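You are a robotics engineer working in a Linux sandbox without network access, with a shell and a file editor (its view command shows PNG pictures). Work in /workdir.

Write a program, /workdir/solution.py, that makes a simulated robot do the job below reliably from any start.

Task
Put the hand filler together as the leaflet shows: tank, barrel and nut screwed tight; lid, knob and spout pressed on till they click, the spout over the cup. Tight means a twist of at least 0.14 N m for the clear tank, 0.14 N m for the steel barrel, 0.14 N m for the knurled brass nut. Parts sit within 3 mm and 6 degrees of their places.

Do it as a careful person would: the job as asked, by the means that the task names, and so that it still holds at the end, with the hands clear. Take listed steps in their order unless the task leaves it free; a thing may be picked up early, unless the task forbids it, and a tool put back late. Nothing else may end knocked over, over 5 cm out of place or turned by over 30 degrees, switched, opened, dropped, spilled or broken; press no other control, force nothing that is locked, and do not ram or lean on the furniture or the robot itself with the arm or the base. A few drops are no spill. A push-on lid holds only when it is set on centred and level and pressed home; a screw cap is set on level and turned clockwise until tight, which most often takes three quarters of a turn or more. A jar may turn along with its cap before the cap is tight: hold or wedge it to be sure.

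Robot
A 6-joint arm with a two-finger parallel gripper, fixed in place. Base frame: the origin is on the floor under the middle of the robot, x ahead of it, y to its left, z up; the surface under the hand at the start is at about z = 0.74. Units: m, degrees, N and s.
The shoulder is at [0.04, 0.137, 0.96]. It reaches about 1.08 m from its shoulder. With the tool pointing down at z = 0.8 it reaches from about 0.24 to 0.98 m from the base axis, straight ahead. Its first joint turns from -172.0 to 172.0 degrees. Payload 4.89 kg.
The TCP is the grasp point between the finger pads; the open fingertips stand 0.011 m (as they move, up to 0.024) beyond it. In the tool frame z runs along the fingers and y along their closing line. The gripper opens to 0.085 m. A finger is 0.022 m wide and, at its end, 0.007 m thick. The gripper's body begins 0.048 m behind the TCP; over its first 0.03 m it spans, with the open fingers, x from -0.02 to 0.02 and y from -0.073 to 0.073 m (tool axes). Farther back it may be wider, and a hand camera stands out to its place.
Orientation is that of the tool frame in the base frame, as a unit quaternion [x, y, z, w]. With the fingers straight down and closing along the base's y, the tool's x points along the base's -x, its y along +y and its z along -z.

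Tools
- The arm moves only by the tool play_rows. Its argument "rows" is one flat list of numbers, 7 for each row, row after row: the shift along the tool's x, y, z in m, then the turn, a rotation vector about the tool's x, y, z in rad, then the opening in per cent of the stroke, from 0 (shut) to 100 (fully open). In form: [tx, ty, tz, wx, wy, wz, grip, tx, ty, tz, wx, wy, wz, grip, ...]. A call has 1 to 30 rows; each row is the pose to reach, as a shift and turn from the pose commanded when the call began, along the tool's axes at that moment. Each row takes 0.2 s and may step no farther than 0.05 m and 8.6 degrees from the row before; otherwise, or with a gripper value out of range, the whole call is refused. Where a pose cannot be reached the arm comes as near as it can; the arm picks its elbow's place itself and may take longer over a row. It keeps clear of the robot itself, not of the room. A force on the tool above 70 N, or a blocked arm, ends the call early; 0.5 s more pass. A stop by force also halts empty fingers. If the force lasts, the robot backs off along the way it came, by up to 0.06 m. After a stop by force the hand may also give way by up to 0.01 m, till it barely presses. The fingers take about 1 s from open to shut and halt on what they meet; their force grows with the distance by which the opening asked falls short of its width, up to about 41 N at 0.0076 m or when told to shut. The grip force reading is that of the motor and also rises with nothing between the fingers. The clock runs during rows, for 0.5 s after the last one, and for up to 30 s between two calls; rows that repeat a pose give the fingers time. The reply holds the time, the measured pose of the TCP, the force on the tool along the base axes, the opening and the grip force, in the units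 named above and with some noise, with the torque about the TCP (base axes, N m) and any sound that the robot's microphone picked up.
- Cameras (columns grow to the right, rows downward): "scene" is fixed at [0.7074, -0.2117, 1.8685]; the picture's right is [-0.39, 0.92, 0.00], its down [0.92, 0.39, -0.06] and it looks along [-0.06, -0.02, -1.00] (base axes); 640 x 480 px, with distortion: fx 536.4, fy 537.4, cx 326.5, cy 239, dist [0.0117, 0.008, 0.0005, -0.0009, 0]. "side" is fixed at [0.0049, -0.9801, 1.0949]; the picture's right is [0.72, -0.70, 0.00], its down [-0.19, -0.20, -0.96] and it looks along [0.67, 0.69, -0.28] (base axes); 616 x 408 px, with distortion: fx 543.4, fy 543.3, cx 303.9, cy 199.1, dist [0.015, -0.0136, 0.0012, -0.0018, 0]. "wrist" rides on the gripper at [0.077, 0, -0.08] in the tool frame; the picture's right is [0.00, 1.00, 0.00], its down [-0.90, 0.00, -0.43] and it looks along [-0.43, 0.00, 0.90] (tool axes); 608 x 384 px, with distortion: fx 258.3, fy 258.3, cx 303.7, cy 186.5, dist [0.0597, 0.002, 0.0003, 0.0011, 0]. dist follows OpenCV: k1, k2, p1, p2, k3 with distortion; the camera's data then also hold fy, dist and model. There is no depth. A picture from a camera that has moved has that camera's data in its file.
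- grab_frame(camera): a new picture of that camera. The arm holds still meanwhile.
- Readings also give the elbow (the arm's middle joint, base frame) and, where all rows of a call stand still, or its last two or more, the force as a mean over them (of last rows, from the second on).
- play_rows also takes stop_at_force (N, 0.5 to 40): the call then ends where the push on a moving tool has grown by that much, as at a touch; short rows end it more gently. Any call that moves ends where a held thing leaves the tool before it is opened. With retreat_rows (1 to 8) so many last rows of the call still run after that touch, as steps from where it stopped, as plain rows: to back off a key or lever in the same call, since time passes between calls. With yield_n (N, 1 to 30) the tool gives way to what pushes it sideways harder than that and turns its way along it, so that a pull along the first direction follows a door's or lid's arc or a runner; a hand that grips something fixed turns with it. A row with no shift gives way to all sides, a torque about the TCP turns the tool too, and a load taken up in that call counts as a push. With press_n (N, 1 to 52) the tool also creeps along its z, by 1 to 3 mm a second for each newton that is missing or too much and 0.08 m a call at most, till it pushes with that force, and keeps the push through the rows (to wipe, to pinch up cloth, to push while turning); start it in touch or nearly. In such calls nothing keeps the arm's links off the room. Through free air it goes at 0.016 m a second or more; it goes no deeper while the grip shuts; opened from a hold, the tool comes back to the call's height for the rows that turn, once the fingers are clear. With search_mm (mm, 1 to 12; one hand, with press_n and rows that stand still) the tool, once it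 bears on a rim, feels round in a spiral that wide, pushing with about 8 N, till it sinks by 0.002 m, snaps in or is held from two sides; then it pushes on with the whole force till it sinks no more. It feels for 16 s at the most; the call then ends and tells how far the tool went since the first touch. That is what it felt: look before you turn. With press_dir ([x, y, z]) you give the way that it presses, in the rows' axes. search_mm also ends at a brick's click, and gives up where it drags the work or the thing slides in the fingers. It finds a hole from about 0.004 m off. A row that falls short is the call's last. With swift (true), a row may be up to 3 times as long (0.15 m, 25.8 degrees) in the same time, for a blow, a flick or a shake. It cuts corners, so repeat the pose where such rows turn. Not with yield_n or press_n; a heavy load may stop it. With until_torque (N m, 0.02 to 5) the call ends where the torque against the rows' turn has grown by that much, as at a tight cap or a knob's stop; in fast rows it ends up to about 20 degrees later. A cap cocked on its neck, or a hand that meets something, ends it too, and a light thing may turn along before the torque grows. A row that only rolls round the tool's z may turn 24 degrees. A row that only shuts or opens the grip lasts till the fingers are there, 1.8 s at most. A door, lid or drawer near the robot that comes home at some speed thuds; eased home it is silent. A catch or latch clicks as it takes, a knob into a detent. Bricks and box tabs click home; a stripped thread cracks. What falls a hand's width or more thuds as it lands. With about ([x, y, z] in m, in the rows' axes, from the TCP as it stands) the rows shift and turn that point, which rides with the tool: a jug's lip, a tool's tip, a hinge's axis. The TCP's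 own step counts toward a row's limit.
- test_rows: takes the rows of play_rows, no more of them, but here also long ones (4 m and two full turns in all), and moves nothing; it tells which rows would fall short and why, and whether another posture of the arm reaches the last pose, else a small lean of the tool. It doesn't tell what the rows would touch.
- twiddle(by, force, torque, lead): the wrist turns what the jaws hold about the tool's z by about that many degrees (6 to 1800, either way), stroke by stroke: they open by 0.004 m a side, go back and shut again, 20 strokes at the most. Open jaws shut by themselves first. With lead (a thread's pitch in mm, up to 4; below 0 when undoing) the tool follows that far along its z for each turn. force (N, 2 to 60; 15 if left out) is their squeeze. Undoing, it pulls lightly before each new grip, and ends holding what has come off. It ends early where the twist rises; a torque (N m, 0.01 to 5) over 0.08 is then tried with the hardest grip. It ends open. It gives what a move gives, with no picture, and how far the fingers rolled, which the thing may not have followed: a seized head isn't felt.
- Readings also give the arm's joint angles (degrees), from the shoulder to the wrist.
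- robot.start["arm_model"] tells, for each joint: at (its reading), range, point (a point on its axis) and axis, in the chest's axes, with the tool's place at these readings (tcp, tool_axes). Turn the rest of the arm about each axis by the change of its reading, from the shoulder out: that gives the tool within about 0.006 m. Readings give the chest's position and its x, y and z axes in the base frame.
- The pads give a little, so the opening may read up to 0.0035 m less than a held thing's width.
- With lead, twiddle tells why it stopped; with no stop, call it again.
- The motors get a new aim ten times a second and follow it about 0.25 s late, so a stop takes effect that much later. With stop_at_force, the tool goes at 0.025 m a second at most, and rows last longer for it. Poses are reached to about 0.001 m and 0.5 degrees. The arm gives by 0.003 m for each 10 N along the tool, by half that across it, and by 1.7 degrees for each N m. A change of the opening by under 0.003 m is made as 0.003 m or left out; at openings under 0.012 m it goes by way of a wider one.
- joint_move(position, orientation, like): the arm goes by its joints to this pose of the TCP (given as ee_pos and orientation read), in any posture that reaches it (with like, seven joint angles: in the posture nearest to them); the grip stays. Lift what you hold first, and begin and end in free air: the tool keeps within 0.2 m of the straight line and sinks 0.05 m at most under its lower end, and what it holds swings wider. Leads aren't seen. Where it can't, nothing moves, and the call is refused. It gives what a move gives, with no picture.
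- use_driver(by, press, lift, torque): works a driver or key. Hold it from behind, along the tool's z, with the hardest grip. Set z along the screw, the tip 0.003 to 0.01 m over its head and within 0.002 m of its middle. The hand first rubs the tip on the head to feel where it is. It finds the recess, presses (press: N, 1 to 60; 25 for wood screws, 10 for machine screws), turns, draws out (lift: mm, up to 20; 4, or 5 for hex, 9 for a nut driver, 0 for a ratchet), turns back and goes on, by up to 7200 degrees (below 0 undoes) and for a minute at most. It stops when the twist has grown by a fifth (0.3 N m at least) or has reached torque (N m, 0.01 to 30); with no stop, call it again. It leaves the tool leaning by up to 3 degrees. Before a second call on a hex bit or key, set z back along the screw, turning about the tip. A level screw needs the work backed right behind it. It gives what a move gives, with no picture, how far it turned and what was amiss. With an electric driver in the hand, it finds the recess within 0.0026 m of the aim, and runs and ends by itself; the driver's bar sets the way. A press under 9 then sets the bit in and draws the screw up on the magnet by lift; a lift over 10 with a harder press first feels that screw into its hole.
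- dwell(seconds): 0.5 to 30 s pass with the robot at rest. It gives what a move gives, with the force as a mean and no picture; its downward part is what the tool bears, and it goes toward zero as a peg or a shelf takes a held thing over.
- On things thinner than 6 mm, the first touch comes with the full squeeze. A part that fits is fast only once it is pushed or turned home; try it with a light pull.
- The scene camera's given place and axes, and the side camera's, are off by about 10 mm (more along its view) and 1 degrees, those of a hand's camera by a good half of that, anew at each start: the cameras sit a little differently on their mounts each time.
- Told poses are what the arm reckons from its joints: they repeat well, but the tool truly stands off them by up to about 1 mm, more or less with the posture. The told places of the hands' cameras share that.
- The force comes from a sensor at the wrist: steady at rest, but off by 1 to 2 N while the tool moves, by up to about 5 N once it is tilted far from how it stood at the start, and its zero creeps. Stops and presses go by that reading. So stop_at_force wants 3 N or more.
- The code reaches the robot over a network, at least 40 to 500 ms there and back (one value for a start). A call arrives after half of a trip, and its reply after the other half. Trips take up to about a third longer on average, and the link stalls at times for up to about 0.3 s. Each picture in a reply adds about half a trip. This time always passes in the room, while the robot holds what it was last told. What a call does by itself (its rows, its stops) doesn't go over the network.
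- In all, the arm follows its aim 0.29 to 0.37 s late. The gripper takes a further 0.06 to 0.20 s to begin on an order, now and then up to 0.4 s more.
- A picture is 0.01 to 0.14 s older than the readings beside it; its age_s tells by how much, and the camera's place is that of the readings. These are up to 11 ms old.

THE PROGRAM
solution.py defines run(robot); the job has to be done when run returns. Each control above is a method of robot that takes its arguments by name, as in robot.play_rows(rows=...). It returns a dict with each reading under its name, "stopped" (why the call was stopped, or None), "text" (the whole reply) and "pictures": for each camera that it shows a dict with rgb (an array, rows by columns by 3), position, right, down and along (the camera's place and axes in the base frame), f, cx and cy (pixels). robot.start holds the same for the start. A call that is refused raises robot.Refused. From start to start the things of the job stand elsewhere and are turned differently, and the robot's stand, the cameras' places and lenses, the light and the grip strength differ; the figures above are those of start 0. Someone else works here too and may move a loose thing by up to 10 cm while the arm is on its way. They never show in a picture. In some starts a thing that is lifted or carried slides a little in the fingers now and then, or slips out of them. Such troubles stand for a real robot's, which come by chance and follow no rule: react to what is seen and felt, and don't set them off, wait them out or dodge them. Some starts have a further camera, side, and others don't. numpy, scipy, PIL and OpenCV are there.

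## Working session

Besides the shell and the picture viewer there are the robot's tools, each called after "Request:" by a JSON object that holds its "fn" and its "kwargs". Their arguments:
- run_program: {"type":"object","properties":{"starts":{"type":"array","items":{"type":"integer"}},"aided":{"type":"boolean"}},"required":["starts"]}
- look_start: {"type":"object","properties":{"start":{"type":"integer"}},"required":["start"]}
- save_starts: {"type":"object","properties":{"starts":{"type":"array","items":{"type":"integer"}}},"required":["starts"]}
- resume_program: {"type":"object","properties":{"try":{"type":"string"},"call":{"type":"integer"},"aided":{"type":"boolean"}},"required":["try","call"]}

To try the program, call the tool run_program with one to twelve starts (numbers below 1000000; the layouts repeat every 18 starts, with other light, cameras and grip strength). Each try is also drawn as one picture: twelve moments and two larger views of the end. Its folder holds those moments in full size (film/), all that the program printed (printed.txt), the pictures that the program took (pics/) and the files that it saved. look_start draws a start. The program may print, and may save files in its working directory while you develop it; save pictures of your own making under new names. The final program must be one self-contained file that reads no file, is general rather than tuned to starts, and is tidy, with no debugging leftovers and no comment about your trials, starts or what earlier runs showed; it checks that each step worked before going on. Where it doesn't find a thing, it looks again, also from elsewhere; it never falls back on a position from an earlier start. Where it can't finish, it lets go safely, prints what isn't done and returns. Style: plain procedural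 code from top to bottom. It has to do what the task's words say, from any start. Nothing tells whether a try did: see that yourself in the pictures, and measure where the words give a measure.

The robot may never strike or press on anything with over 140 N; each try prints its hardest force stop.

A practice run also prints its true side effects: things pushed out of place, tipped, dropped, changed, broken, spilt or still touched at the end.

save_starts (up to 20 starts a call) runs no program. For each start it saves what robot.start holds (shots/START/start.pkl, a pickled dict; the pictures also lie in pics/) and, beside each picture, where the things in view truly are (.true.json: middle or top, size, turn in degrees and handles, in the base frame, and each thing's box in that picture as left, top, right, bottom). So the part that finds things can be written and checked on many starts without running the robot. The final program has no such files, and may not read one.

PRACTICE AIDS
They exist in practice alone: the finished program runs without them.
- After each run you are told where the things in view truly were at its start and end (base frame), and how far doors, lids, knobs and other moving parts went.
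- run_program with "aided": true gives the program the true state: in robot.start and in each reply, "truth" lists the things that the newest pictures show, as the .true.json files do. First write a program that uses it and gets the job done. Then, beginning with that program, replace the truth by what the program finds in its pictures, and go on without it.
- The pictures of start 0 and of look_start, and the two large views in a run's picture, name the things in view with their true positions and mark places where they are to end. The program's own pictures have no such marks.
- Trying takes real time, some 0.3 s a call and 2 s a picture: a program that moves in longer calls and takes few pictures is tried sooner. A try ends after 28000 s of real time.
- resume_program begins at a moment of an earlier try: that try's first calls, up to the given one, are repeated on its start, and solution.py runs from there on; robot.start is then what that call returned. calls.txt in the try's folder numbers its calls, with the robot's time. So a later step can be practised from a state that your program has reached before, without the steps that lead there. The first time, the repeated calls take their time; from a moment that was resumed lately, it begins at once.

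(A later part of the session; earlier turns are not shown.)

```bash
cd /workdir && cat src/c_vision.py
```

```text
# ---------------------------------------------------------------- pictures

TABLE_TINT = np.float32([0.93, 1.09, 0.94])

world = dict(
    mount=np.eye(4),  # how the wrist camera sits off its told place
    fixtures={},      # poses of the foot, the boards and the leaflet
    parts={},         # poses of the parts that lie about or are fitted
    fitted=[],        # the parts that are in their seats
    shunned=[],       # tool poses that came to nothing
    table=None,       # the colour of the table top
    edge=None,        # the table's outline
)


def project(view, X):
    """Pixels and depths of points in the base frame."""
    X = put(view['C'], X)
    return X[..., :2] / np.maximum(X[..., 2:], 1e-3) * view['f'] + view['c'], X[..., 2]


def sample(image, uv, how=cv2.INTER_LINEAR):
    flat = uv.reshape(-1, 2).astype(np.float32)
    padded = np.vstack([flat, np.zeros((1024 - len(flat) % 1024, 2), np.float32)]).reshape(-1, 1024, 2)
    out = cv2.remap(image, padded, None, how).reshape(-1, *image.shape[2:])
    return out[:len(flat)].reshape(*uv.shape[:-1], *image.shape[2:])


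def make_view(picture, tool, gap):
    f, c, size = picture['f'], np.array([picture['cx'], picture['cy']]), picture['rgb'].shape[1::-1]
    lens, plain = (np.array([[f, 0, c[0]], [0, fy, c[1]], [0, 0, 1]]) for fy in (picture.get('fy', f), f))
    x, y = cv2.initUndistortRectifyMap(lens, np.array(picture.get('dist', [0] * 5), float), None, plain, size, cv2.CV_32FC1)
    rgb = cv2.remap(picture['rgb'].astype(np.float32), x, y, cv2.INTER_CUBIC, borderMode=cv2.BORDER_REPLICATE)
    valid = (x > 3) & (y > 3) & (x < size[0] - 4) & (y < size[1] - 4)
    valid[[0, -1]] = valid[:, [0, -1]] = False
    axes = Rotation.from_matrix(np.c_[picture['right'], picture['down'], picture['along']]).as_matrix()
    view = dict(f=f, c=c, image=cv2.GaussianBlur(rgb.clip(1, 255), (0, 0), 0.6), valid=valid, tool=tool, gap=gap,
                told=pose(picture['position'], axes))
    return place_view(view)


def place_view(view):
    """Applies the camera's calibration, and notes for each pixel how far the view is free of the hand."""
    view['C'] = world['mount'] @ inv(view['told'])
    view['eye'] = inv(view['C'])[:3, 3]
    view['near'] = view['valid'].astype(np.float32) * 9
    balls = hand_balls(view['gap'])
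    uv, depth = project(view, put(view['tool'], balls[:, :3]))
    for k in np.argsort(-depth):
        if depth[k] > 0.025:
            size = int(view['f'] * (1.15 * balls[k, 3] + 0.8 * MM) / depth[k]) + 1
            cv2.circle(view['near'], tuple(int(u) for u in uv[k]), size, float(depth[k] - balls[k, 3]), -1)
    view['near'] *= view['valid']
    view['maps'] = {}
    return view


def in_sight(view, X):
    uv, depth = project(view, X)
    return (depth > 0.03) & (depth < sample(view['near'], uv, cv2.INTER_NEAREST))


def edge_maps(view, spread):
    """Edge strength for twelve directions, widened by spread pixels."""
    if spread not in view['maps']:
        image = cv2.GaussianBlur(view['image'], (0, 0), 0.7)
        level = image.mean(2, keepdims=True) + 40
        gx, gy = (cv2.Sobel(image, cv2.CV_32F, k, 1 - k, ksize=3, scale=0.125) / level for k in (1, 0))
        xx, xy, yy = (gx * gx).sum(2), (gx * gy).sum(2), (gy * gy).sum(2)
        a = np.arange(12, dtype=np.float32)[:, None, None] * np.float32(np.pi / 12)
        g = np.sqrt(np.maximum(np.cos(a) ** 2 * xx + np.sin(2 * a) * xy + np.sin(a) ** 2 * yy, 0))
        g = np.maximum(g - 1.5 * np.roll(g, 6, axis=0) - 0.005, 0)
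        g = (255 * g / (g + 0.04) * (view['near'] > 1)).astype(np.uint8)
        disc = cv2.getStructuringElement(cv2.MORPH_ELLIPSE, (2 * spread + 1,) * 2)
        view['maps'][spread] = np.array([cv2.GaussianBlur(cv2.dilate(m, disc), (0, 0), 0.3 + spread / 2) for m in g])
    return view['maps'][spread]


def scan(views, body, T, offsets, spread=0, count=80):
    """How well the outline of a body at T, shifted by each of the offsets, lies on edges of the pictures."""
    total, weight = np.zeros((2, len(offsets)))
    for view in views:
        X, D = outline(body, put(inv(T), view['eye']))
        uv, depth = project(view, put(T, X))
        way = project(view, put(T, X + 1e-4 * D))[0] - uv
        length = np.linalg.norm(way, axis=1) * np.abs(depth)
        k = np.searchsorted(np.cumsum(length), (np.arange(count) + 0.5) / count * length.sum())
        heading = np.round(np.arctan2(way[k, 0], -way[k, 1]) / np.pi * 12).astype(int) % 12
        P = (put(view['C'] @ T, X[k]).astype(np.float32) + (offsets @ view['C'][:3, :3].T).astype(np.float32)[:, None]).T
        x, y = (np.clip(P[i] / np.maximum(P[2], 1e-3) * np.float32(view['f']) + np.float32(view['c'][i] + 0.5),
                        0, view['near'].shape[1 - i] - 1).astype(int) for i in (0, 1))
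        total += edge_maps(view, spread)[heading[:, None], y, x].mean(0) / 255
        weight += (view['near'][y, x] > 1).mean(0)
    return total / (weight + 0.25)


def match(view, body, T, reach, others):
    """For the visible outline points of a body: the nearest edge across each, and a weight."""
    X, D = outline(body, put(inv(T), view['eye']))
    uv, depth = project(view, put(T, X))
    way = project(view, put(T, X + 1e-4 * D))[0] - uv
    length = np.minimum(np.linalg.norm(way, axis=1) * depth / (1e-4 * view['f']), 1)
    keep = in_sight(view, put(T, X)) & (length > 0.15)
    for solid in others:
        keep &= ~hidden(solid, put(T, X), view['eye'])
    X, uv, way, length = X[keep], uv[keep], unit(way[keep]), length[keep]
    across = way[:, ::-1] * [1, -1]
    s = np.arange(-reach - 1, reach + 1.01, 0.5)
    line = sum(sample(view['image'], (uv + k * way)[:, None] + across[:, None] * s[:, None]) for k in (-1, 0, 1)) / 3
    g = np.linalg.norm(line[:, 2:] - line[:, :-2], axis=2) / (line[:, 1:-1].mean(2) + 40)
    a, b, c, s = g[:, :-2], g[:, 1:-1], g[:, 2:], s[2:-2]
    merit = ((b >= a) & (b > c)) * b / (b + 0.15) * np.exp(-(s / reach) ** 2)
    best = np.arange(len(X)), merit.argmax(1)
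    a, b, c, found = a[best], b[best], c[best], merit[best] > 0
    offset = s[best[1]] + found * 0.25 * (a - c) / np.minimum(a - 2 * b + c, -1e-9)
    return X, uv + across * offset[:, None], across, found * b * b / (b * b + 0.08 ** 2) * length, length


def fit(views, body, T, loose, reaches=(4, 3, 2, 1.5, 1.5), pivot=np.zeros(3), others=(), mount=None, axes=np.eye(3)):
    """Moves the pose T till the body's outline lies on the pictures' edges; returns it and the share that does.

    loose: how far it may be off along and about the axes. With mount, the camera's seat is fitted too."""
    centre = pose(put(T, pivot), axes)
    loose = np.r_[loose, [] if mount is None else mount] + 1e-7
    start = world['mount']

    def state(x):
        seat = nudge(x[6:]) @ start if len(x) > 6 else start
        cameras = [seat @ inv(view['told']) for view in views]
        return centre @ nudge(x) @ inv(centre) @ T, [dict(v, C=C, eye=inv(C)[:3, 3]) for v, C in zip(views, cameras)], seat

    def misses(x):
        at, seen, _ = state(x)
        return np.concatenate([((project(v, put(at, m[0]))[0] - m[1]) * m[2]).sum(1) for v, m in zip(seen, matches)])

    x = np.zeros(len(loose))
    for reach in reaches:
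        at, seen, _ = state(x)
        matches = [match(view, body, at, reach, others) for view in seen]
        strength, length = (np.concatenate([m[k] for m in matches]) for k in (3, 4))
        r = misses(x)
        J = np.stack([(misses(x + d) - r) / 1e-5 for d in np.eye(len(x)) * 1e-5], 1)
        step = 0 * x
        for width in (0.5, 0.4, 0.3, 0.2):
            w = strength / (1 + ((r + J @ step) / (width * reach)) ** 2) ** 2 / 4
            step = -np.linalg.solve(J.T @ (J * w[:, None]) + np.diag(loose ** -2), J.T @ (w * r) + x / loose ** 2)
        x = x + step
    at, _, world['mount'] = state(x)
    return at, (strength / (1 + (misses(x) / 0.6) ** 2)).sum() / (length.sum() + 8)


def colours(view):
    """Each pixel's brightness against the table's, and its red-blue and green tints."""
    if 'colours' not in view:
        a = view['image'] / world['table'] * TABLE_TINT
        level = a.mean(2)
        view['colours'] = np.dstack([level, (a[..., 0] - a[..., 2]) / level, a[..., 1] / level - 1]).astype(np.float32)
        bare = (likeness(view['colours'], *BARE) > 0.5) & (view['near'] > 1)
        if bare.mean() > 0.03:
            view['colours'][..., 0] /= np.median(level[bare])
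    return view['colours']


BARE = np.array([(TABLE_TINT[0] - TABLE_TINT[2]), TABLE_TINT[1]]) / TABLE_TINT.mean() - [0, 1], (0.4, 1.8)


def likeness(colour, tint, shade):
    size = np.linalg.norm(tint)
    share = np.clip(colour[..., 1:] @ tint / size ** 2, 0.7, 1.4) if size > 0.2 else np.ones(1)
    off = np.linalg.norm((colour[..., 1:] - share[..., None] * tint) * [1, 1.5], axis=-1) / (0.05 + 0.1 * size)
    dark = np.maximum(np.maximum(shade[0] - colour[..., 0], colour[..., 0] - shade[1]), 0) / 0.08
    return np.exp(-0.5 * (off ** 2 + dark ** 2))


def vote(views, X, tint, shade):
    """How like the given colour the points X look, over the pictures that show them."""
    total, count = np.zeros((2, *X.shape[:-1]))
    for view in views:
        seen = in_sight(view, X)
        if 'leaflet' in world['fixtures']:
            seen[seen] = ~hidden(standing([SHADE], world['fixtures']['leaflet'])[0], X[seen], view['eye'])
        total[seen] += likeness(sample(colours(view), project(view, X[seen])[0]), tint, shade)
        count += seen
    return total / (count + 0.1)
```

```bash
cd /workdir && cat src/d_finding.py
```

```text
# ---------------------------------------------------------------- finding things

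FLAT = np.array([1, 1, 0, 0, 0, 0]), np.array([0, 0, 0, 0, 0, 1])
CELL = 0.004


def solids(without=()):
    """All known solids in the base frame."""
    things = [(FIXTURES[name], T) for name, T in world['fixtures'].items() if name not in without]
    things += [(PARTS[name]['body'], T) for name, T in world['parts'].items() if name not in without]
    return [solid for body, T in things for solid in standing(body, T)]


def solids_near(p, reach, without=()):
    return [solid for solid in solids(without) if distance(solid, p[None])[0] < reach]


def showing(views, p, most=3):
    """The pictures that show a place from nearest by."""
    around = p + lattice((0.012, 0.012, 0), 0.012)
    views = [view for view in views if in_sight(view, around).mean() > 0.6]
    return sorted(views, key=lambda view: np.linalg.norm(view['eye'] - p))[:most]


def find_fixture(views, name, centre, span, yaws):
    """The pose and the score of a foot, board or leaflet within span of the centre."""
    body, offsets = FIXTURES[name], lattice((span, span, 0), 0.01)
    scores = np.array([scan(views, body, pose(centre) @ spin(yaw), offsets, 4, 100) for yaw in yaws])
    found = []
    for k in np.argsort(-scores.max(1))[:6]:
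        T = pose(centre + offsets[scores[k].argmax()]) @ spin(yaws[k])
        found.append(fit(views, body, T, 0.01 * FLAT[0] + 0.05 * FLAT[1], (9, 7, 5, 3, 2, 2)))
    return max(found, key=lambda f: f[1])


def calibrate(views):
    """Finds the wrist camera's true seat, and the foot with it, from pictures all round the foot."""
    loose, play = 0.01 * FLAT[0] + 0.05 * FLAT[1] + [0, 0, 0.001, 0, 0, 0], np.repeat([0.005, 0.01], 3)
    tried = []
    for start in np.random.default_rng(0).normal(size=(30, 6)) * play * 0.7:
        world['mount'] = nudge(start if tried else 0 * start)
        T, score = fit(views, FIXTURES['foot'], world['fixtures']['foot'], loose, (12, 10, 8, 6, 4, 3, 2), mount=play)
        tried.append((score, T, world['mount']))
        score, T, world['mount'] = max(tried, key=lambda t: t[0])
        if len(tried) > 5 and score > 0.4:
            break
    world['fixtures']['foot'], score = fit(views, FIXTURES['foot'], T, loose, (3, 2, 2, 1.5), mount=play)
    return score


def ground(centre, span):
    """A square grid of places on the table, the boards and the foot."""
    n = 2 * round(span / CELL) + 1
    X = lattice((span, span, 0), CELL) + [centre[0], centre[1], TABLE]
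    for name, T in world['fixtures'].items():
        for top in standing(FIXTURES[name][:{'foot': 2, 'leaflet': 0}.get(name, 1)], T):
            X[np.all(np.abs(put(inv(top['T']), X)[:, :2]) < top['half'][:2], axis=1), 2] = top['T'][2, 3] + top['half'][2]
    return X.reshape(n, n, 3)


def learn_table(views):
    """The colour of the table, and its outline as far as the pictures show it."""
    around = lattice((0.5, 0.5, 0), 0.01) + world['fixtures']['foot'][:3, 3]
    around = around[bearing(around)[1] < bearing(world['fixtures']['foot'][:3, 3])[1]]
    seen = np.vstack([sample(view['image'], project(view, around[in_sight(view, around)])[0]) for view in views])
    green = seen[:, 1] / seen.mean(1)
    world['table'] = np.median(seen[np.abs(green - np.percentile(green, 75)) < 0.015], axis=0)
    X = ground(world['fixtures']['foot'][:3, 3], 0.9)[::3, ::3]
    bare = ndimage.binary_opening(vote(views, X, *BARE) > 0.55, iterations=2)
    patches = ndimage.label(ndimage.binary_dilation(bare, iterations=3))[0] * bare
    top = X[patches == np.bincount(patches[bare]).argmax()]
    world['edge'] = cv2.convexHull(top[:, :2].astype(np.float32))[:, 0]


def on_table(X, walls=False):
    """How far inside the table's outline the places lie; with walls, only its ends and its far side count."""
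    inward = unit(np.roll(world['edge'], -1, axis=0) - world['edge'])[:, ::-1] * [-1, 1]
    offset = (world['edge'] * inward).sum(1)
    counts = (inward @ BASE[:2] - offset > 0.2) | (not walls)
    return (X[..., :2] @ inward[counts].T - offset[counts]).min(-1, initial=9)


def resting(name):
    """The ways in which a part comes to rest on a flat top: poses with its middle over the origin."""
    P = PARTS[name]
    outer = P['skin'] - P['middle']
    if P['round']:
        leans = np.arange(0, 91 if P['either_end'] else 181)
        height = np.array([-put(spin(lean, 1), outer)[:, 2].min() for lean in leans])
        turns = [spin(lean, 1) for lean in leans[height <= ndimage.minimum_filter1d(height, 9, mode='mirror')]]
    else:
        turns = [np.eye(4), spin(180, 1), spin(90, 1) @ spin(11), spin(90, 1) @ spin(169)]
    return [shifted(T, -UP * put(T, outer)[:, 2].min()) @ pose(-P['middle']) for T in turns]


def tint_score(views, name, T):
    P = PARTS[name]
    inner = np.array([(r * 0.7 * np.cos(a), r * 0.7 * np.sin(a), z0 + (z1 - z0) * k) for r, z0, z1 in P['holds']
                      for k in (0.3, 0.7) for a in np.arange(5) * 1.257])
    return vote(views, put(T, inner), P['tint'], P['shade']).mean()


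def as_solid(views, name):
    """The pictures as they suit a part: for the spring, its colour alone, with the gaps between its coils filled."""
    if name != 'spring':
        return views
    for view in views:
        if 'coil' not in view:
            like = likeness(colours(view), PARTS[name]['tint'], (0.12, 2)).astype(np.float32)
            like = cv2.GaussianBlur(np.minimum(3 * like, 1), (0, 0), 0.6)
            like = cv2.morphologyEx(like, cv2.MORPH_CLOSE, cv2.getStructuringElement(cv2.MORPH_ELLIPSE, (13, 13)))
            view['coil'] = dict(image=np.dstack([60 + 80 * like] * 3), maps={})
    return [dict(view, **view['coil']) for view in views]


def refine(views, name, T, off=0.003, reaches=(4, 3, 2, 1.5, 1.5), level=True):
    """Fits a part's pose; one that stands on end stays level, unless told otherwise."""
    P = PARTS[name]
    lean = 0 if level and abs(T[2, 2]) > 0.9999 else 0.12
    loose = [off, off, off, lean, lean, 0 if P['round'] and not lean else 0.15]
    others = solids_near(put(T, P['middle']), 0.09, (name,))
    return fit(as_solid(views, name), P['body'], T, loose, reaches, P['middle'], others)


def poses_at(views, name, p, span, turns, spread=1):
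    """Fits of a part within span of the place p, from the turns that look most promising."""
    P = PARTS[name]
    offsets, seen = lattice(span, 0.003), as_solid(views, name)
    tried = []
    for turn in turns:
        yaws = [0] if P['round'] and abs(turn[2, 2]) > 0.9999 else range(0, 360, 10 if P['height'] > 0.04 else 15)
        scores = np.array([scan(seen, P['body'], pose(p) @ spin(yaw) @ turn, offsets, spread) for yaw in yaws])
        best = scores.max(1)
        peaks = np.flatnonzero(best >= ndimage.maximum_filter1d(best, 3, mode='wrap'))
        tried += [(best[k], pose(p + offsets[scores[k].argmax()]) @ spin(yaws[k]) @ turn)
                  for k in peaks[np.argsort(-best[peaks])][:2]]
    tried.sort(key=lambda t: -t[0])
    return [refine(views, name, T) for score, T in tried[:6] if score > 0.7 * tried[0][0]]


def ranked(views, name, fits):
    """The fits, best first, weighed by the part's colour and by whether it could rest so."""
    P = PARTS[name]
    weighed = []
    for T, score in fits:
        X = put(T, P['skin'])
        above = X[:, 2].min() - TABLE
        afloat = min([above] + [distance(solid, X).min() for solid in solids_near(X.mean(0), 0.07, (name,))])
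        loose = solids_near(X.mean(0), 0.07, (name, *FIXTURES, *world['fitted']))
        sunk = -min([above] + [distance(dict(solid, bore=0), X).min() for solid in loose])
        plain = min(abs(angle(T[:3, 2], UP) - angle(turn[:3, 2], UP)) for turn in resting(name)) < 2
        likely = (1 if plain else 0.9) / (1 + (max(afloat, sunk, 0) / 0.007) ** 2)
        weighed.append((T, score * tint_score(views, name, T) ** 0.5 * likely))
    return sorted(weighed, key=lambda f: -f[1])


def candidates(views, name, centre, span):
    """Scored poses of a part at the places within span of the centre that have its colour."""
    P = PARTS[name]
    X = ground(centre, span)
    lifted = X + UP * np.clip(P['height'] / 2, 0.008, 0.02)
    like = vote(views, lifted, P['tint'], P['shade']) * (on_table(X) > 0.012)
    for solid in solids((name,)):
        some = like > 0.05
        like[some] *= distance(dict(solid, bore=0), lifted[some]) > 0.002
    like = ndimage.gaussian_filter(like, P['holds'][:, 0].max() / CELL / 2)
    peaks = np.argwhere((like >= ndimage.maximum_filter(like, 11)) & (like > max(0.06, 0.3 * like.max())))
    found = []
    for i, j in sorted(peaks, key=lambda ij: -like[tuple(ij)])[:5]:
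        near = showing(views, lifted[i, j])
        reach = 0.008 + 0.3 * max(P['height'], P['radius'])
        found += ranked(near, name, poses_at(near, name, X[i, j], (reach, reach, 0), resting(name)))[:1]
    if name == 'piston' and 'fittings board' in world['fixtures']:
        T = world['fixtures']['fittings board'] @ pose(PISTON_HOLDER)
        near = showing(views, put(T, P['middle']))
        found += [(T, 1.6 * score) for T, score in ranked(near, name, [refine(near, name, T, 0.002)] if near else [])]
    return sorted(found, key=lambda f: -f[1])


def study(views, name, guess):
    """The pose and the score of a part that close pictures show near the guess, however it lies."""
    P = PARTS[name]
    middle = put(guess, P['middle'])
    fits = [refine(views, name, guess), refine(views, name, guess, level=False)]
    turns = [pose(R=turn[:3, :3]) @ pose(-P['middle']) for turn in resting(name)]
    if P['round']:
        turns += [spin(lean, 1) @ pose(-P['middle']) for lean in range(15, 90 if P['either_end'] else 180, 15)]
    else:
        turns += [spin(90, 1) @ spin(roll) @ pose(-P['middle']) for roll in range(-180, 1, 20)]
    fits += poses_at(views, name, middle, (0.009, 0.009, 0.006), turns, 2)
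    return ranked(views, name, fits)[0]
```

```bash
cd /workdir && cat src/e_planning.py
```

```text
# ---------------------------------------------------------------- planning

OPEN = 0.085
ARM_RADII = np.array([0.075, 0.065, 0.065, 0.06, 0.055, 0.055])
APPROACH, LIFT = 0.04, 0.045
SLANTS = (0, 12, 24, 35, 45, 55, 70, 90, 110, 125, 135, 145, 160)


def room(X, radii, obstacles):
    """For each row of balls, how far it is from the table and the obstacles, up to 4 cm."""
    shape, X = X.shape[:-1], X.reshape(-1, 3)
    radii = np.broadcast_to(radii, shape).ravel()
    free = np.minimum(X[:, 2] - TABLE - radii, 0.04)
    low, high = X.T - radii - 0.04, X.T + radii + 0.04
    for solid in obstacles:
        outer = put(solid['T'], solid['skin'])
        near = np.flatnonzero(low[2] < outer[:, 2].max())
        for k in (0, 1):
            near = near[(low[k, near] < outer[:, k].max()) & (high[k, near] > outer[:, k].min())]
        if len(near):
            free[near] = np.minimum(free[near], distance(solid, X[near]) - radii[near])
    return free.reshape(shape).min(-1)


def clearance(T, gap, obstacles, load=np.zeros((0, 3))):
    """How far the hand, the points that it carries and the arm keep off everything; -1 out of reach."""
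    q, reached = inverse(T)
    balls = np.vstack([hand_balls(gap), np.c_[load, np.zeros(len(load))]])
    X, arm = put(T, balls[:, :3]), arm_points(q)
    arm = np.concatenate([arm, arm[:, :1] + np.array([[0.4], [0.7]]) * (arm[:, 1:2] - arm[:, :1])], 1)
    free = np.minimum(room(X, balls[:, 3], obstacles), room(arm, ARM_RADII, obstacles) - 0.005)
    if world['edge'] is not None:
        big = balls[:, 3] > 0.02
        walls = np.c_[on_table(X[:, big], True) - balls[big, 3], on_table(arm[:, 1:4], True) - ARM_RADII[1:4]]
        free = np.minimum(free, walls.min(1) + 0.01)
    return np.where(reached, free, -1)


def effort(a, b):
    """How far the joints turn between tool poses, in degrees, with the last one counting less."""
    return (np.degrees(np.abs(inverse(a)[0] - inverse(b)[0])) * [1, 1, 1, 1, 1, 0.4]).max(1)


def joint_line(a, b, step):
    """Tool poses from a to b along a line of the joints, no more than step and 6 degrees apart."""
    qa, qb = inverse(np.array([a, b]))[0]
    fine = forward(np.linspace(qa, qb, 41))
    turn = Rotation.from_matrix(fine[1:, :3, :3] @ fine[:-1, :3, :3].transpose(0, 2, 1)).magnitude().max()
    n = int(40 * max(np.linalg.norm(np.diff(fine[:, :3, 3], axis=0), axis=1).max() / step, np.degrees(turn) / 6)) + 1
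    path = forward(np.linspace(qa, qb, n + 1))[1:]
    path[-1] = b
    return path


def route(start, goal, gap, obstacles, load, step):
    """The lowest path that keeps well off everything, or None. It rests a moment at each corner."""
    ends = np.array([start, goal])
    at_ends = clearance(ends, gap, obstacles, load)
    options = []
    for rise in (None, 0.0, 0.03, 0.06, 0.1, 0.15, 0.22):
        for inward in (0, 0.07, 0.16):
            vias = ends.copy()
            if rise is not None:
                vias[:, 2, 3] = ends[:, 2, 3].max() + rise
            vias[:, :2, 3] -= inward * unit(ends[:, :2, 3] - BASE[:2])
            if not inverse(vias)[1].all() and (rise is not None or inward):
                continue
            corners = [start] + [T for T, end in zip(vias, ends) if np.abs(T - end).max() > 0.002] + [goal]
            legs = [joint_line(a, b, step) for a, b in zip(corners, corners[1:])]
            path = np.vstack([np.vstack([leg, leg[-1:]]) for leg in legs])[:-1]
            between = np.vstack([joint_line(a, b, 0.008) for a, b in zip(corners, corners[1:])])
            away = np.linalg.norm(between[:, None, :2, 3] - ends[:, :2, 3], axis=2)
            wanted = np.minimum((at_ends + 0.3 * away).min(1), 0.025) - 0.002
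            free = clearance(between, gap, obstacles, load)
            lack = (wanted - free).max()
            if lack <= 0:
                return path
            if (free > np.minimum(wanted, 0.004)).all():
                options.append((lack, path))
    return min(options, key=lambda option: option[0])[1] if options else None


def viewpoint(start, X, without, other=None, slant=30):
    """A tool pose from which the camera has a clear, close view of the points X, unlike that from the other eye."""
    p = X.mean(0)
    ways = [(yaw, pitch, roll, far) for yaw in range(-150, 151, 30) for pitch in (-35, -20, -5, 10, 25)
            for roll in (-20, 0, 20) for far in (0.17, 0.21, 0.27)]
    T = np.array([aimed(p, bearing(p)[0] + yaw, pitch, roll, far) for yaw, pitch, roll, far in ways])
    eyes = put(T, CAMERA[None, :3, 3])[:, 0]
    cost = (0.008 * effort(T, start) + np.abs(ways) @ [0, 0.005, 0.01, 10] + 0.03 * np.abs(angle(eyes - p, UP) - slant)
            + (0 if other is None else 0.08 * np.maximum(45 - angle(eyes - p, other - p), 0)))
    cost[clearance(T, OPEN, solids()) < 0.022] = np.inf
    others = solids_near(p, 0.15, without)
    best = np.inf, None
    for k in np.argsort(cost)[:120]:
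        if cost[k] < best[0]:
            covered = np.any([hidden(solid, X, eyes[k]) for solid in others] + [X[:, 0] > 9], axis=0).mean()
            best = min(best, (cost[k] + 5 * covered + 3 * shunned(T[k]), T[k]), key=lambda b: b[0])
    return best[1]


def aimed(p, yaw, pitch, roll, far):
    """The tool pose at which the camera looks at p from so far off."""
    T = facing(yaw, pitch, roll)
    return shifted(T, p - put(T @ CAMERA, UP * far))


def shunned(T):
    """How often tool poses much like these have failed before."""
    return sum((np.linalg.norm(T[..., :3, 3] - S[:3, 3], axis=-1) < 0.03) & (np.abs(T - S)[..., :3, :3].max((-1, -2)) < 0.3)
               for S in world['shunned'])


def grips(name):
    """Ways to hold a part across its y: the tool's pose in its frame, and width, slant, lever and merit of each."""
    P = PARTS[name]
    if 'grips' not in P:
        poses, figures = [], []
        for r, z0, z1 in P['holds']:
            line, tip = np.arange(z0, z1, 0.5 * MM)[:, None] * UP, tip_reach(2 * r)
            for slant in np.unique(np.r_[SLANTS, -np.array(SLANTS), 180]):
                spots = [(across, depth) for across in ((-6, 0, 6) if slant % 180 else (0,)) for depth in (2, 3.5, 5, 8, 12)]
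                for z in np.linspace(z0 + 3 * MM, z1 - 3 * MM, min(int((z1 - z0) / 0.004) + 1, 6)):
                    for across, depth in spots:
                        G = pose(UP * z) @ spin(slant, 1) @ DOWN @ pose((across * MM, 0, depth * MM - tip))
                        X = put(inv(G), line)
                        touch = (np.abs(X[:, 0]) < 0.0105) & (X[:, 2] < tip - 0.5 * MM) & (X[:, 2] > tip - 0.025)
                        if touch.sum() >= 10:
                            inside = put(inv(G), P['skin'])
                            deep = tip - inside[np.abs(inside[:, 0]) < 0.02, 2].min(initial=tip)
                            merit = 20 * (1 - np.exp(-touch.sum() / 20)) - 300 * abs(X[touch, 0].mean()) - 100 * (r + deep)
                            poses.append(G)
                            figures.append((2 * r, abs(slant), abs(line[touch, 2].mean() - P['height'] / 2), merit))
        P['grips'] = np.array(poses), np.array(figures)
    return P['grips']


def worth(free):
    return np.where(free > 1.2 * MM, -14 * np.exp(-np.abs(free) / 0.002), -np.inf)


def strain(tilt):
    return 0.07 * tilt + 0.002 * tilt ** 2


def best_placing(name, G, width, targets, obstacles, seated):
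    """Of the target poses of a part held at G, the one that suits the arm best, and its merit."""
    P = PARTS[name]
    if P['round']:
        targets = np.vstack([targets, targets @ spin(180)])
    T = targets @ G
    tilt = angle(T[:, :3, 2], -UP)
    q, reached = inverse(T)
    merit = -strain(tilt) - 0.02 * np.degrees(np.abs(q[:, 5]) + np.abs(q[:, 4] - np.pi / 2)) - 20 * shunned(T)
    keep = reached & (tilt < 62) & inverse(shifted(T, UP * (P['mouth'] - P['seat'][2] + 0.02 if seated else LIFT)))[1]
    if not keep.any():
        return None, -np.inf
    targets, T, merit = targets[keep], T[keep], merit[keep]
    free = clearance(T, width, obstacles)
    if seated and P['fit'] == 'screw':
        free[:] = np.minimum(free, clearance(T, min(width + 0.02, OPEN), obstacles)).min()
    elif free.max() > MM:
        for back in (0, APPROACH):
            free = np.minimum(free, clearance(T @ pose(-UP * back), width + 0.006, obstacles))
    merit = merit + worth(free)
    return targets[merit.argmax()], merit.max()


def best_opening(T, width, obstacles):
    """For each grasp, the opening with which the fingers get there most freely, and that freedom."""
    gaps = np.minimum(width + np.array([0.015, 0.01, 0.006]), OPEN)
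    way = (T[:, None] @ np.array([pose(-UP * back) for back in (0, 0.008, 0.018, 0.029, APPROACH)])).reshape(-1, 4, 4)
    free = np.array([clearance(way, gap, obstacles).reshape(len(T), -1).min(1) for gap in gaps])
    return gaps[free.argmax(0)], free.max(0)


def plan_move(name, targets, steepest=180, seated=False):
    """A grasp with which a part can be taken from where it lies to one of the target poses, or None."""
    P, A = PARTS[name], world['parts'][name]
    holds, figures = grips(name)
    able = (figures[:, 1] <= steepest) & (np.abs(figures[:, 1] - angle(targets[0, :3, 2], UP)) < 62)
    holds, (width, slant, lever, merit) = holds[able], figures[able].T
    level = np.degrees(np.arctan2(A[2, 1], A[2, 0]))
    ends = (A, A @ pose(UP * P['height']) @ spin(180, 1))[:1 + P['either_end']]
    frames = np.array([end @ spin(roll + level * (1 - 2 * k)) for k, end in enumerate(ends) for roll in range(0, 360, 10)])
    T = (frames[:, None] @ holds).reshape(-1, 4, 4)
    frame, hold = np.divmod(np.arange(len(T)), len(holds))
    tilt, slope = angle(T[:, :3, 2], -UP), np.abs(T[:, 2, 1])
    merit = merit[hold] - 150 * lever[hold] * np.hypot(*A[:2, 2]) - strain(tilt) - 10 * slope
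    kept = np.flatnonzero((tilt < 62) & (slope < 0.7))
    q, reached = inverse(T[kept])
    merit[kept] -= 0.015 * np.degrees(np.abs(q[:, 5])) + 20 * shunned(T[kept])
    kept = kept[reached & inverse(shifted(T[kept], UP * LIFT))[1]]
    bound = merit - strain(np.abs(slant[hold] - angle(targets[0, :3, 2], UP)))
    kept = kept[np.argsort(-bound[kept])]
    others, own = solids((name,)), standing(P['body'], A)
    best, placings = dict(merit=-np.inf), {}
    for batch in np.array_split(kept, len(kept) // 200 + 1):
        for w in np.unique(width):
            some = batch[(width[hold[batch]] == w) & (bound[batch] > best['merit'] + 2)]
            if len(some):
                balls = hand_balls(w)
                some = some[room(put(T[some], balls[:, :3]), balls[:, 3], own) > -0.6 * MM]
            if len(some):
                shut = clearance(T[some], w, others)
                some, shut = some[shut > 1.2 * MM], shut[shut > 1.2 * MM]
            if not len(some):
                continue
            gaps, free = best_opening(T[some], w, others + own)
            gains = worth(np.minimum(free, shut))
            for k, gap, gain in sorted(zip(some, gaps, gains), key=lambda c: -bound[c[0]] - c[2]):
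                if bound[k] + gain > best['merit'] + 2:
                    G, key = (holds[hold[k]], hold[k]) if P['round'] else (inv(A) @ T[k], k)
                    if key not in placings:
                        placings[key] = best_placing(name, G, w, targets, others, seated)
                    if merit[k] + gain + placings[key][1] > best['merit']:
                        best = dict(merit=merit[k] + gain + placings[key][1], part=T[k] @ inv(G), hold=G, gap=gap,
                                    width=w, target=placings[key][0])
    return best if 'hold' in best else None


def seat_of(name):
    return world['fixtures']['foot'] @ pose(PARTS[name]['seat'])


def plan_fitting(name):
    """A grasp that takes a standing part straight to its seat, or None."""
    P, lean = PARTS[name], angle(world['parts'][name][:3, 2], UP)
    if (min(lean, 180 - lean) if P['either_end'] else lean) > 8:
        return None
    release = seat_of(name) if P['fit'] != 'sink' else shifted(seat_of(name), UP * (P['mouth'] - P['seat'][2] - 0.014))
    targets = np.array([release @ spin(yaw) for yaw in (range(0, 180, 15) if P['round'] else (0,))])
    return plan_move(name, targets, 0 if P['fit'] == 'screw' else 12, True)


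def free_spot(name):
    """A place on the bare table, within easy reach and well away from everything."""
    azimuth = bearing(world['fixtures']['foot'][:3, 3])[0]
    X = np.array([place_at(azimuth + a, r) for a in range(-52, 53, 4) for r in np.arange(0.4, 0.72, 0.02)])
    free = np.minimum.reduce([distance(solid, X + UP * 0.01) for solid in solids((name,))] + [on_table(X) - 0.02])
    trip = np.linalg.norm(X - world['parts'][name][:3, 3], axis=1)
    return X[np.argmax(np.minimum(free, 0.13) - 0.06 * trip - 0.2 * np.abs(bearing(X)[1] - 0.55))]


def plan_standing(name):
    """A grasp that stands a part up on a free spot or, failing that, lays it there with its top toward the robot."""
    spot = pose(free_spot(name))
    plan = plan_move(name, np.array([spot @ spin(yaw) for yaw in range(0, 180 if PARTS[name]['round'] else 360, 15)]), 55)
    lying = [turn for turn in resting(name) if abs(turn[2, 2]) < 0.5]
    if plan is None and lying:
        yaws = bearing(spot[:3, 3])[0] + 180 + np.arange(-75, 76, 25)
        plan = plan_move(name, np.array([spot @ spin(yaw) @ turn for turn in lying[-1 if PARTS[name]['round'] else 0:] for yaw in yaws]))
    return plan
```

```bash
cd /workdir && cat src/f_motion.py dev/hooks.py
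```

```text
# ---------------------------------------------------------------- moving and looking

class Trouble(Exception):
    """A step did not work; it is worth another look and another try."""


class Stuck(Exception):
    """The job cannot be finished."""


hand = dict(
    robot=None,
    tool=None,    # the measured pose of the TCP
    gap=OPEN,     # the measured opening
    asked=OPEN,   # the opening asked for
    force=None,
    held=None,    # the name of the part in the fingers,
    hold=None,    # the tool's pose in that part's frame,
    width=None,   # and the opening that it kept when it was taken
)


def note(reply):
    hand['tool'] = pose(reply['ee_pos'], Rotation.from_quat(reply['orientation']).as_matrix())
    hand['gap'], hand['force'] = reply['finger_gap'], np.array(reply['force'])
    if hand['held']:
        name = hand['held']
        world['parts'][name] = hand['tool'] @ inv(hand['hold'])
        if hand['gap'] < hand['width'] - 0.005:
            hand['held'] = None
            raise Trouble(f'the {name} left the fingers')
    return reply


def play(path, **options):
    steps = inv(hand['tool']) @ np.array(path)
    rows = np.c_[steps[:, :3, 3], Rotation.from_matrix(steps[:, :3, :3]).as_rotvec(), np.full(len(steps), hand['asked'] / OPEN * 100)]
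    return note(hand['robot'].play_rows(rows=rows.ravel().tolist(), **options))


def set_grip(gap):
    hand['asked'] = min(gap, OPEN)
    return play([hand['tool']] * 2)


def straight(goal, step=0.01, **options):
    """Moves along a straight line; returns whether the tool was stopped on the way."""
    while True:
        start = hand['tool']
        shift, turn = goal[:3, 3] - start[:3, 3], Rotation.from_matrix(start[:3, :3].T @ goal[:3, :3]).as_rotvec()
        n = int(max(np.linalg.norm(shift) / step, np.degrees(np.linalg.norm(turn)) / 5)) + 1
        path = [shifted(start, shift * k / n) @ nudge(np.r_[0, 0, 0, turn * k / n]) for k in range(1, min(n, 28) + 1)]
        if play(path + path[-1:], **options)['stopped']:
            return True
        if n <= 28 or np.linalg.norm(hand['tool'][:3, 3] - path[-1][:3, 3]) > 0.003:
            return False


def load():
    return put(inv(hand['hold']), PARTS[hand['held']]['skin']) if hand['held'] else np.zeros((0, 3))


def travel(goal, gap=None):
    """Takes the tool, and what it holds, along a free path to the goal."""
    if gap is not None and clearance(hand['tool'][None], gap, solids())[0] < 0.01:
        goal_gap, gap = gap, None
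    else:
        goal_gap = gap
    hand['asked'] = hand['asked'] if gap is None else gap
    width = hand['gap'] if gap is None else gap
    path = route(hand['tool'], goal, width, solids((hand['held'],)), load(), 0.022 if hand['held'] else 0.04)
    if path is None:
        world['shunned'].append(goal)
        raise Trouble('no free path')
    for rows in np.array_split(path, len(path) // 25 + 1):
        stopped = play([*rows, rows[-1]])['stopped']
        if stopped or np.abs(hand['tool'] - rows[-1])[:3].max(0) @ [0.1, 0, 0.1, 1] > 0.012:
            world['shunned'].append(goal)
            raise Trouble(f'the arm did not get there: {stopped}')
    if goal_gap is not None and gap is None:
        set_grip(goal_gap)


def look():
    picture = hand['robot'].grab_frame(camera='wrist')['pictures']['wrist']
    return make_view(picture, hand['tool'], hand['gap'])


def overview(azimuth, reach):
    """A picture straight down on the table from well above it."""
    travel(aimed(place_at(azimuth, reach), azimuth - 90, 25.5, 0, 0.38), OPEN)
    return look()


def close_looks(X, without, slant=30):
    """Two close pictures of the points X, from different sides."""
    views = []
    for _ in range(2):
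        T = viewpoint(hand['tool'], X, without, views[0]['eye'] if views else None, slant)
        if T is None:
            break
        travel(T, OPEN)
        views.append(look())
    return views


# ---------------------------------------------------------------- DEV hooks
import pickle, time, sys, traceback
np.set_printoptions(precision=1, suppress=True, linewidth=220)
TN={'blue valve':'blue valve','yellow valve':'yellow valve','barrel':'steel barrel','tank':'clear tank','spring':'brass spring','strainer':'green strainer','piston':'piston','lid':'black tank lid','nut':'knurled brass nut','ring':'red stop ring','knob':'black palm knob','cup':'orange drip cup','spout':'white spout','foot':'filler foot','parts board':'filler parts board','fittings board':'filler fittings board','leaflet':'hand filler leaflet'}
DEV=dict(truth={},n=0,calls=0,clock=0,depth=0,last=None)
def dlog(*a): print('%4d %5.0f'%(DEV['calls'],DEV['clock']),'  '*DEV['depth'],*a,flush=True)
def terr(n,T=None):
    t=DEV['truth'].get(TN[n])
    if T is None: T=world['parts'].get(n) if n in PARTS else world['fixtures'].get(n)
    if t is None or T is None: return ''
    if n in PARTS: return 'err %s lean %.0f/%s'%((put(T,np.array([0,-0.0255 if n=='spout' else 0,PARTS[n]['height']/2]))-t['centre'])*1000,angle(T[:3,2],UP),t.get('tilt'))
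    return 'err %s'%((T[:3,3]-[*t['centre'][:2],.74])*1000)
class Spy:
    def __init__(s,r): s.r=r; s.start=r.start; s.Refused=r.Refused
    def __getattr__(s,k):
        def f(**kw):
            r=getattr(s.r,k)(**kw); DEV['calls']+=1; DEV['clock']=r.get('clock',DEV['clock']); DEV['last']=r
            if k=='grab_frame':
                DEV['truth']={t['name']:t for t in r.get('truth') or []}; DEV['n']+=1
                d=dict(r['pictures']['wrist'],p=hand['tool'][:3,3],R=hand['tool'][:3,:3],gap=hand['gap'],truth=r.get('truth'),world=world,held=hand['held'],hold=hand['hold'],call=DEV['calls'])
                d['rgb']=cv2.imencode('.png',d['rgb'])[1]
                pickle.dump(d,open('v%03d.pkl'%DEV['n'],'wb'))
            else:
                h=[l for l in r['text'].split('\n') if l.startswith('heard')]
                if r['stopped'] or h or k=='twiddle': dlog('~',k,(r['stopped'] or '')[:110],h or '','F',np.array(r['force']),'gap %.1f'%(r['finger_gap']*1000),r.get('fingers rolled',''))
            return r
        return f
def wrap_(fn,after=None,before=None):
    f=globals()[fn]
    def g(*a,**k):
        if before:
            m=before(*a,**k)
            if m is not None: dlog(fn,m)
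        DEV['depth']+=bool(before); t=time.process_time()
        try: r=f(*a,**k)
        finally: DEV['depth']-=bool(before)
        if after:
            m=after(r,*a,**k)
            if m is not None: dlog(fn,'->',m,'(%.0fs)'%(time.process_time()-t) if time.process_time()-t>6 else '')
        return r
    globals()[fn]=g
def pdesc(p):
    if not p: return 'None'
    T=p['part']@p['hold']; U=p['target']@p['hold']; G=p['hold']
    return 'merit %.1f slant %.0f tilt %.0f>%.0f side %.1f tipz %.1f r %.2f tgt lean %.0f'%(p['merit'],angle(G[:3,2],-UP),angle(T[:3,2],-UP),angle(U[:3,2],-UP),(p['gap']-p['width'])*500,put(G,UP*tip_reach(p['width']))[2]*1000,bearing(T[:3,3])[1],angle(p['target'][:3,2],UP))
wrap_('find_fixture',lambda r,v,n,*a:'%s %.2f %s'%(n,r[1],terr(n,r[0])))
wrap_('calibrate',lambda r,v:'%.2f n=%d %s'%(r,len(v),terr('foot')))
wrap_('find_parts',lambda r,v:' '.join('%s:%d'%(n,len(p)) for n,p in r.items()))
wrap_('study',lambda r,v,n,g:'%s %.2f %s v%d'%(n,r[1],terr(n,r[0]),DEV['n']))
wrap_('survey',None,lambda *a:a)
wrap_('fit_part',None,lambda n:n)
wrap_('locate',lambda r,n:'off seat %.1f %.1f %.1f'%tuple(np.array(off_seat(n))*[1000,1000,1]) if off_seat(n)[0]<.03 else None)
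wrap_('plan_fitting',lambda r,n:pdesc(r))
wrap_('plan_standing',lambda r,n:pdesc(r))
wrap_('pick',lambda r,n,*a:'gap %.1f F %s'%(hand['gap']*1000,hand['force']))
wrap_('lower',lambda r,g:'left %.1f F %s'%(r*1000,hand['force']))
wrap_('press_home',lambda r,*a:'%s F %s'%(r,hand['force']))
_fit=fit
def fit(views,body,T,loose,*a,**k):
    r=_fit(views,body,T,loose,*a,**k); DEV['fit']=r[1]; DEV.setdefault('fits',[]).append(r[1])
    if sys._getframe(1).f_code.co_name=='pick': dlog('prelook %.2f shift %s'%(r[1],(r[0]-T)[:3,3]*1000),terr(sys._getframe(1).f_locals['name'],r[0]),'v%d'%DEV['n'])
    return r
_cf=check_fixture
def check_fixture(v,n,*a):
    T=world['fixtures'][n]; r=_cf(v,n,*a); dlog('check',n,'%.2f'%DEV['fit'],'shift',(world['fixtures'][n]-T)[:3,3]*1000,terr(n)); return r
_ch=check_hold
def check_hold(v):
    G=hand['hold']; DEV['fits']=[]; e=terr(hand['held']); r=_ch(v); D=inv(hand['hold'])@G
    m=PARTS[hand['held']]['middle']
    dlog('hold',r,np.round(DEV['fits'],2).tolist(),'shift',(put(inv(hand['hold']),m)-put(inv(G),m))*1000,'swing %.1f'%np.degrees(Rotation.from_matrix(D[:3,:3]).as_rotvec()[1]),e,'=>',terr(hand['held']),'v%d'%DEV['n']); return r
_run=run
def run(robot):
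    try: _run(Spy(robot))
    except Exception: print(traceback.format_exc()[-1500:])
    print('END calls',DEV['calls'],'clock',DEV['clock'],'cpu %.0f'%time.process_time(),'fitted',len(world['fitted']))
```

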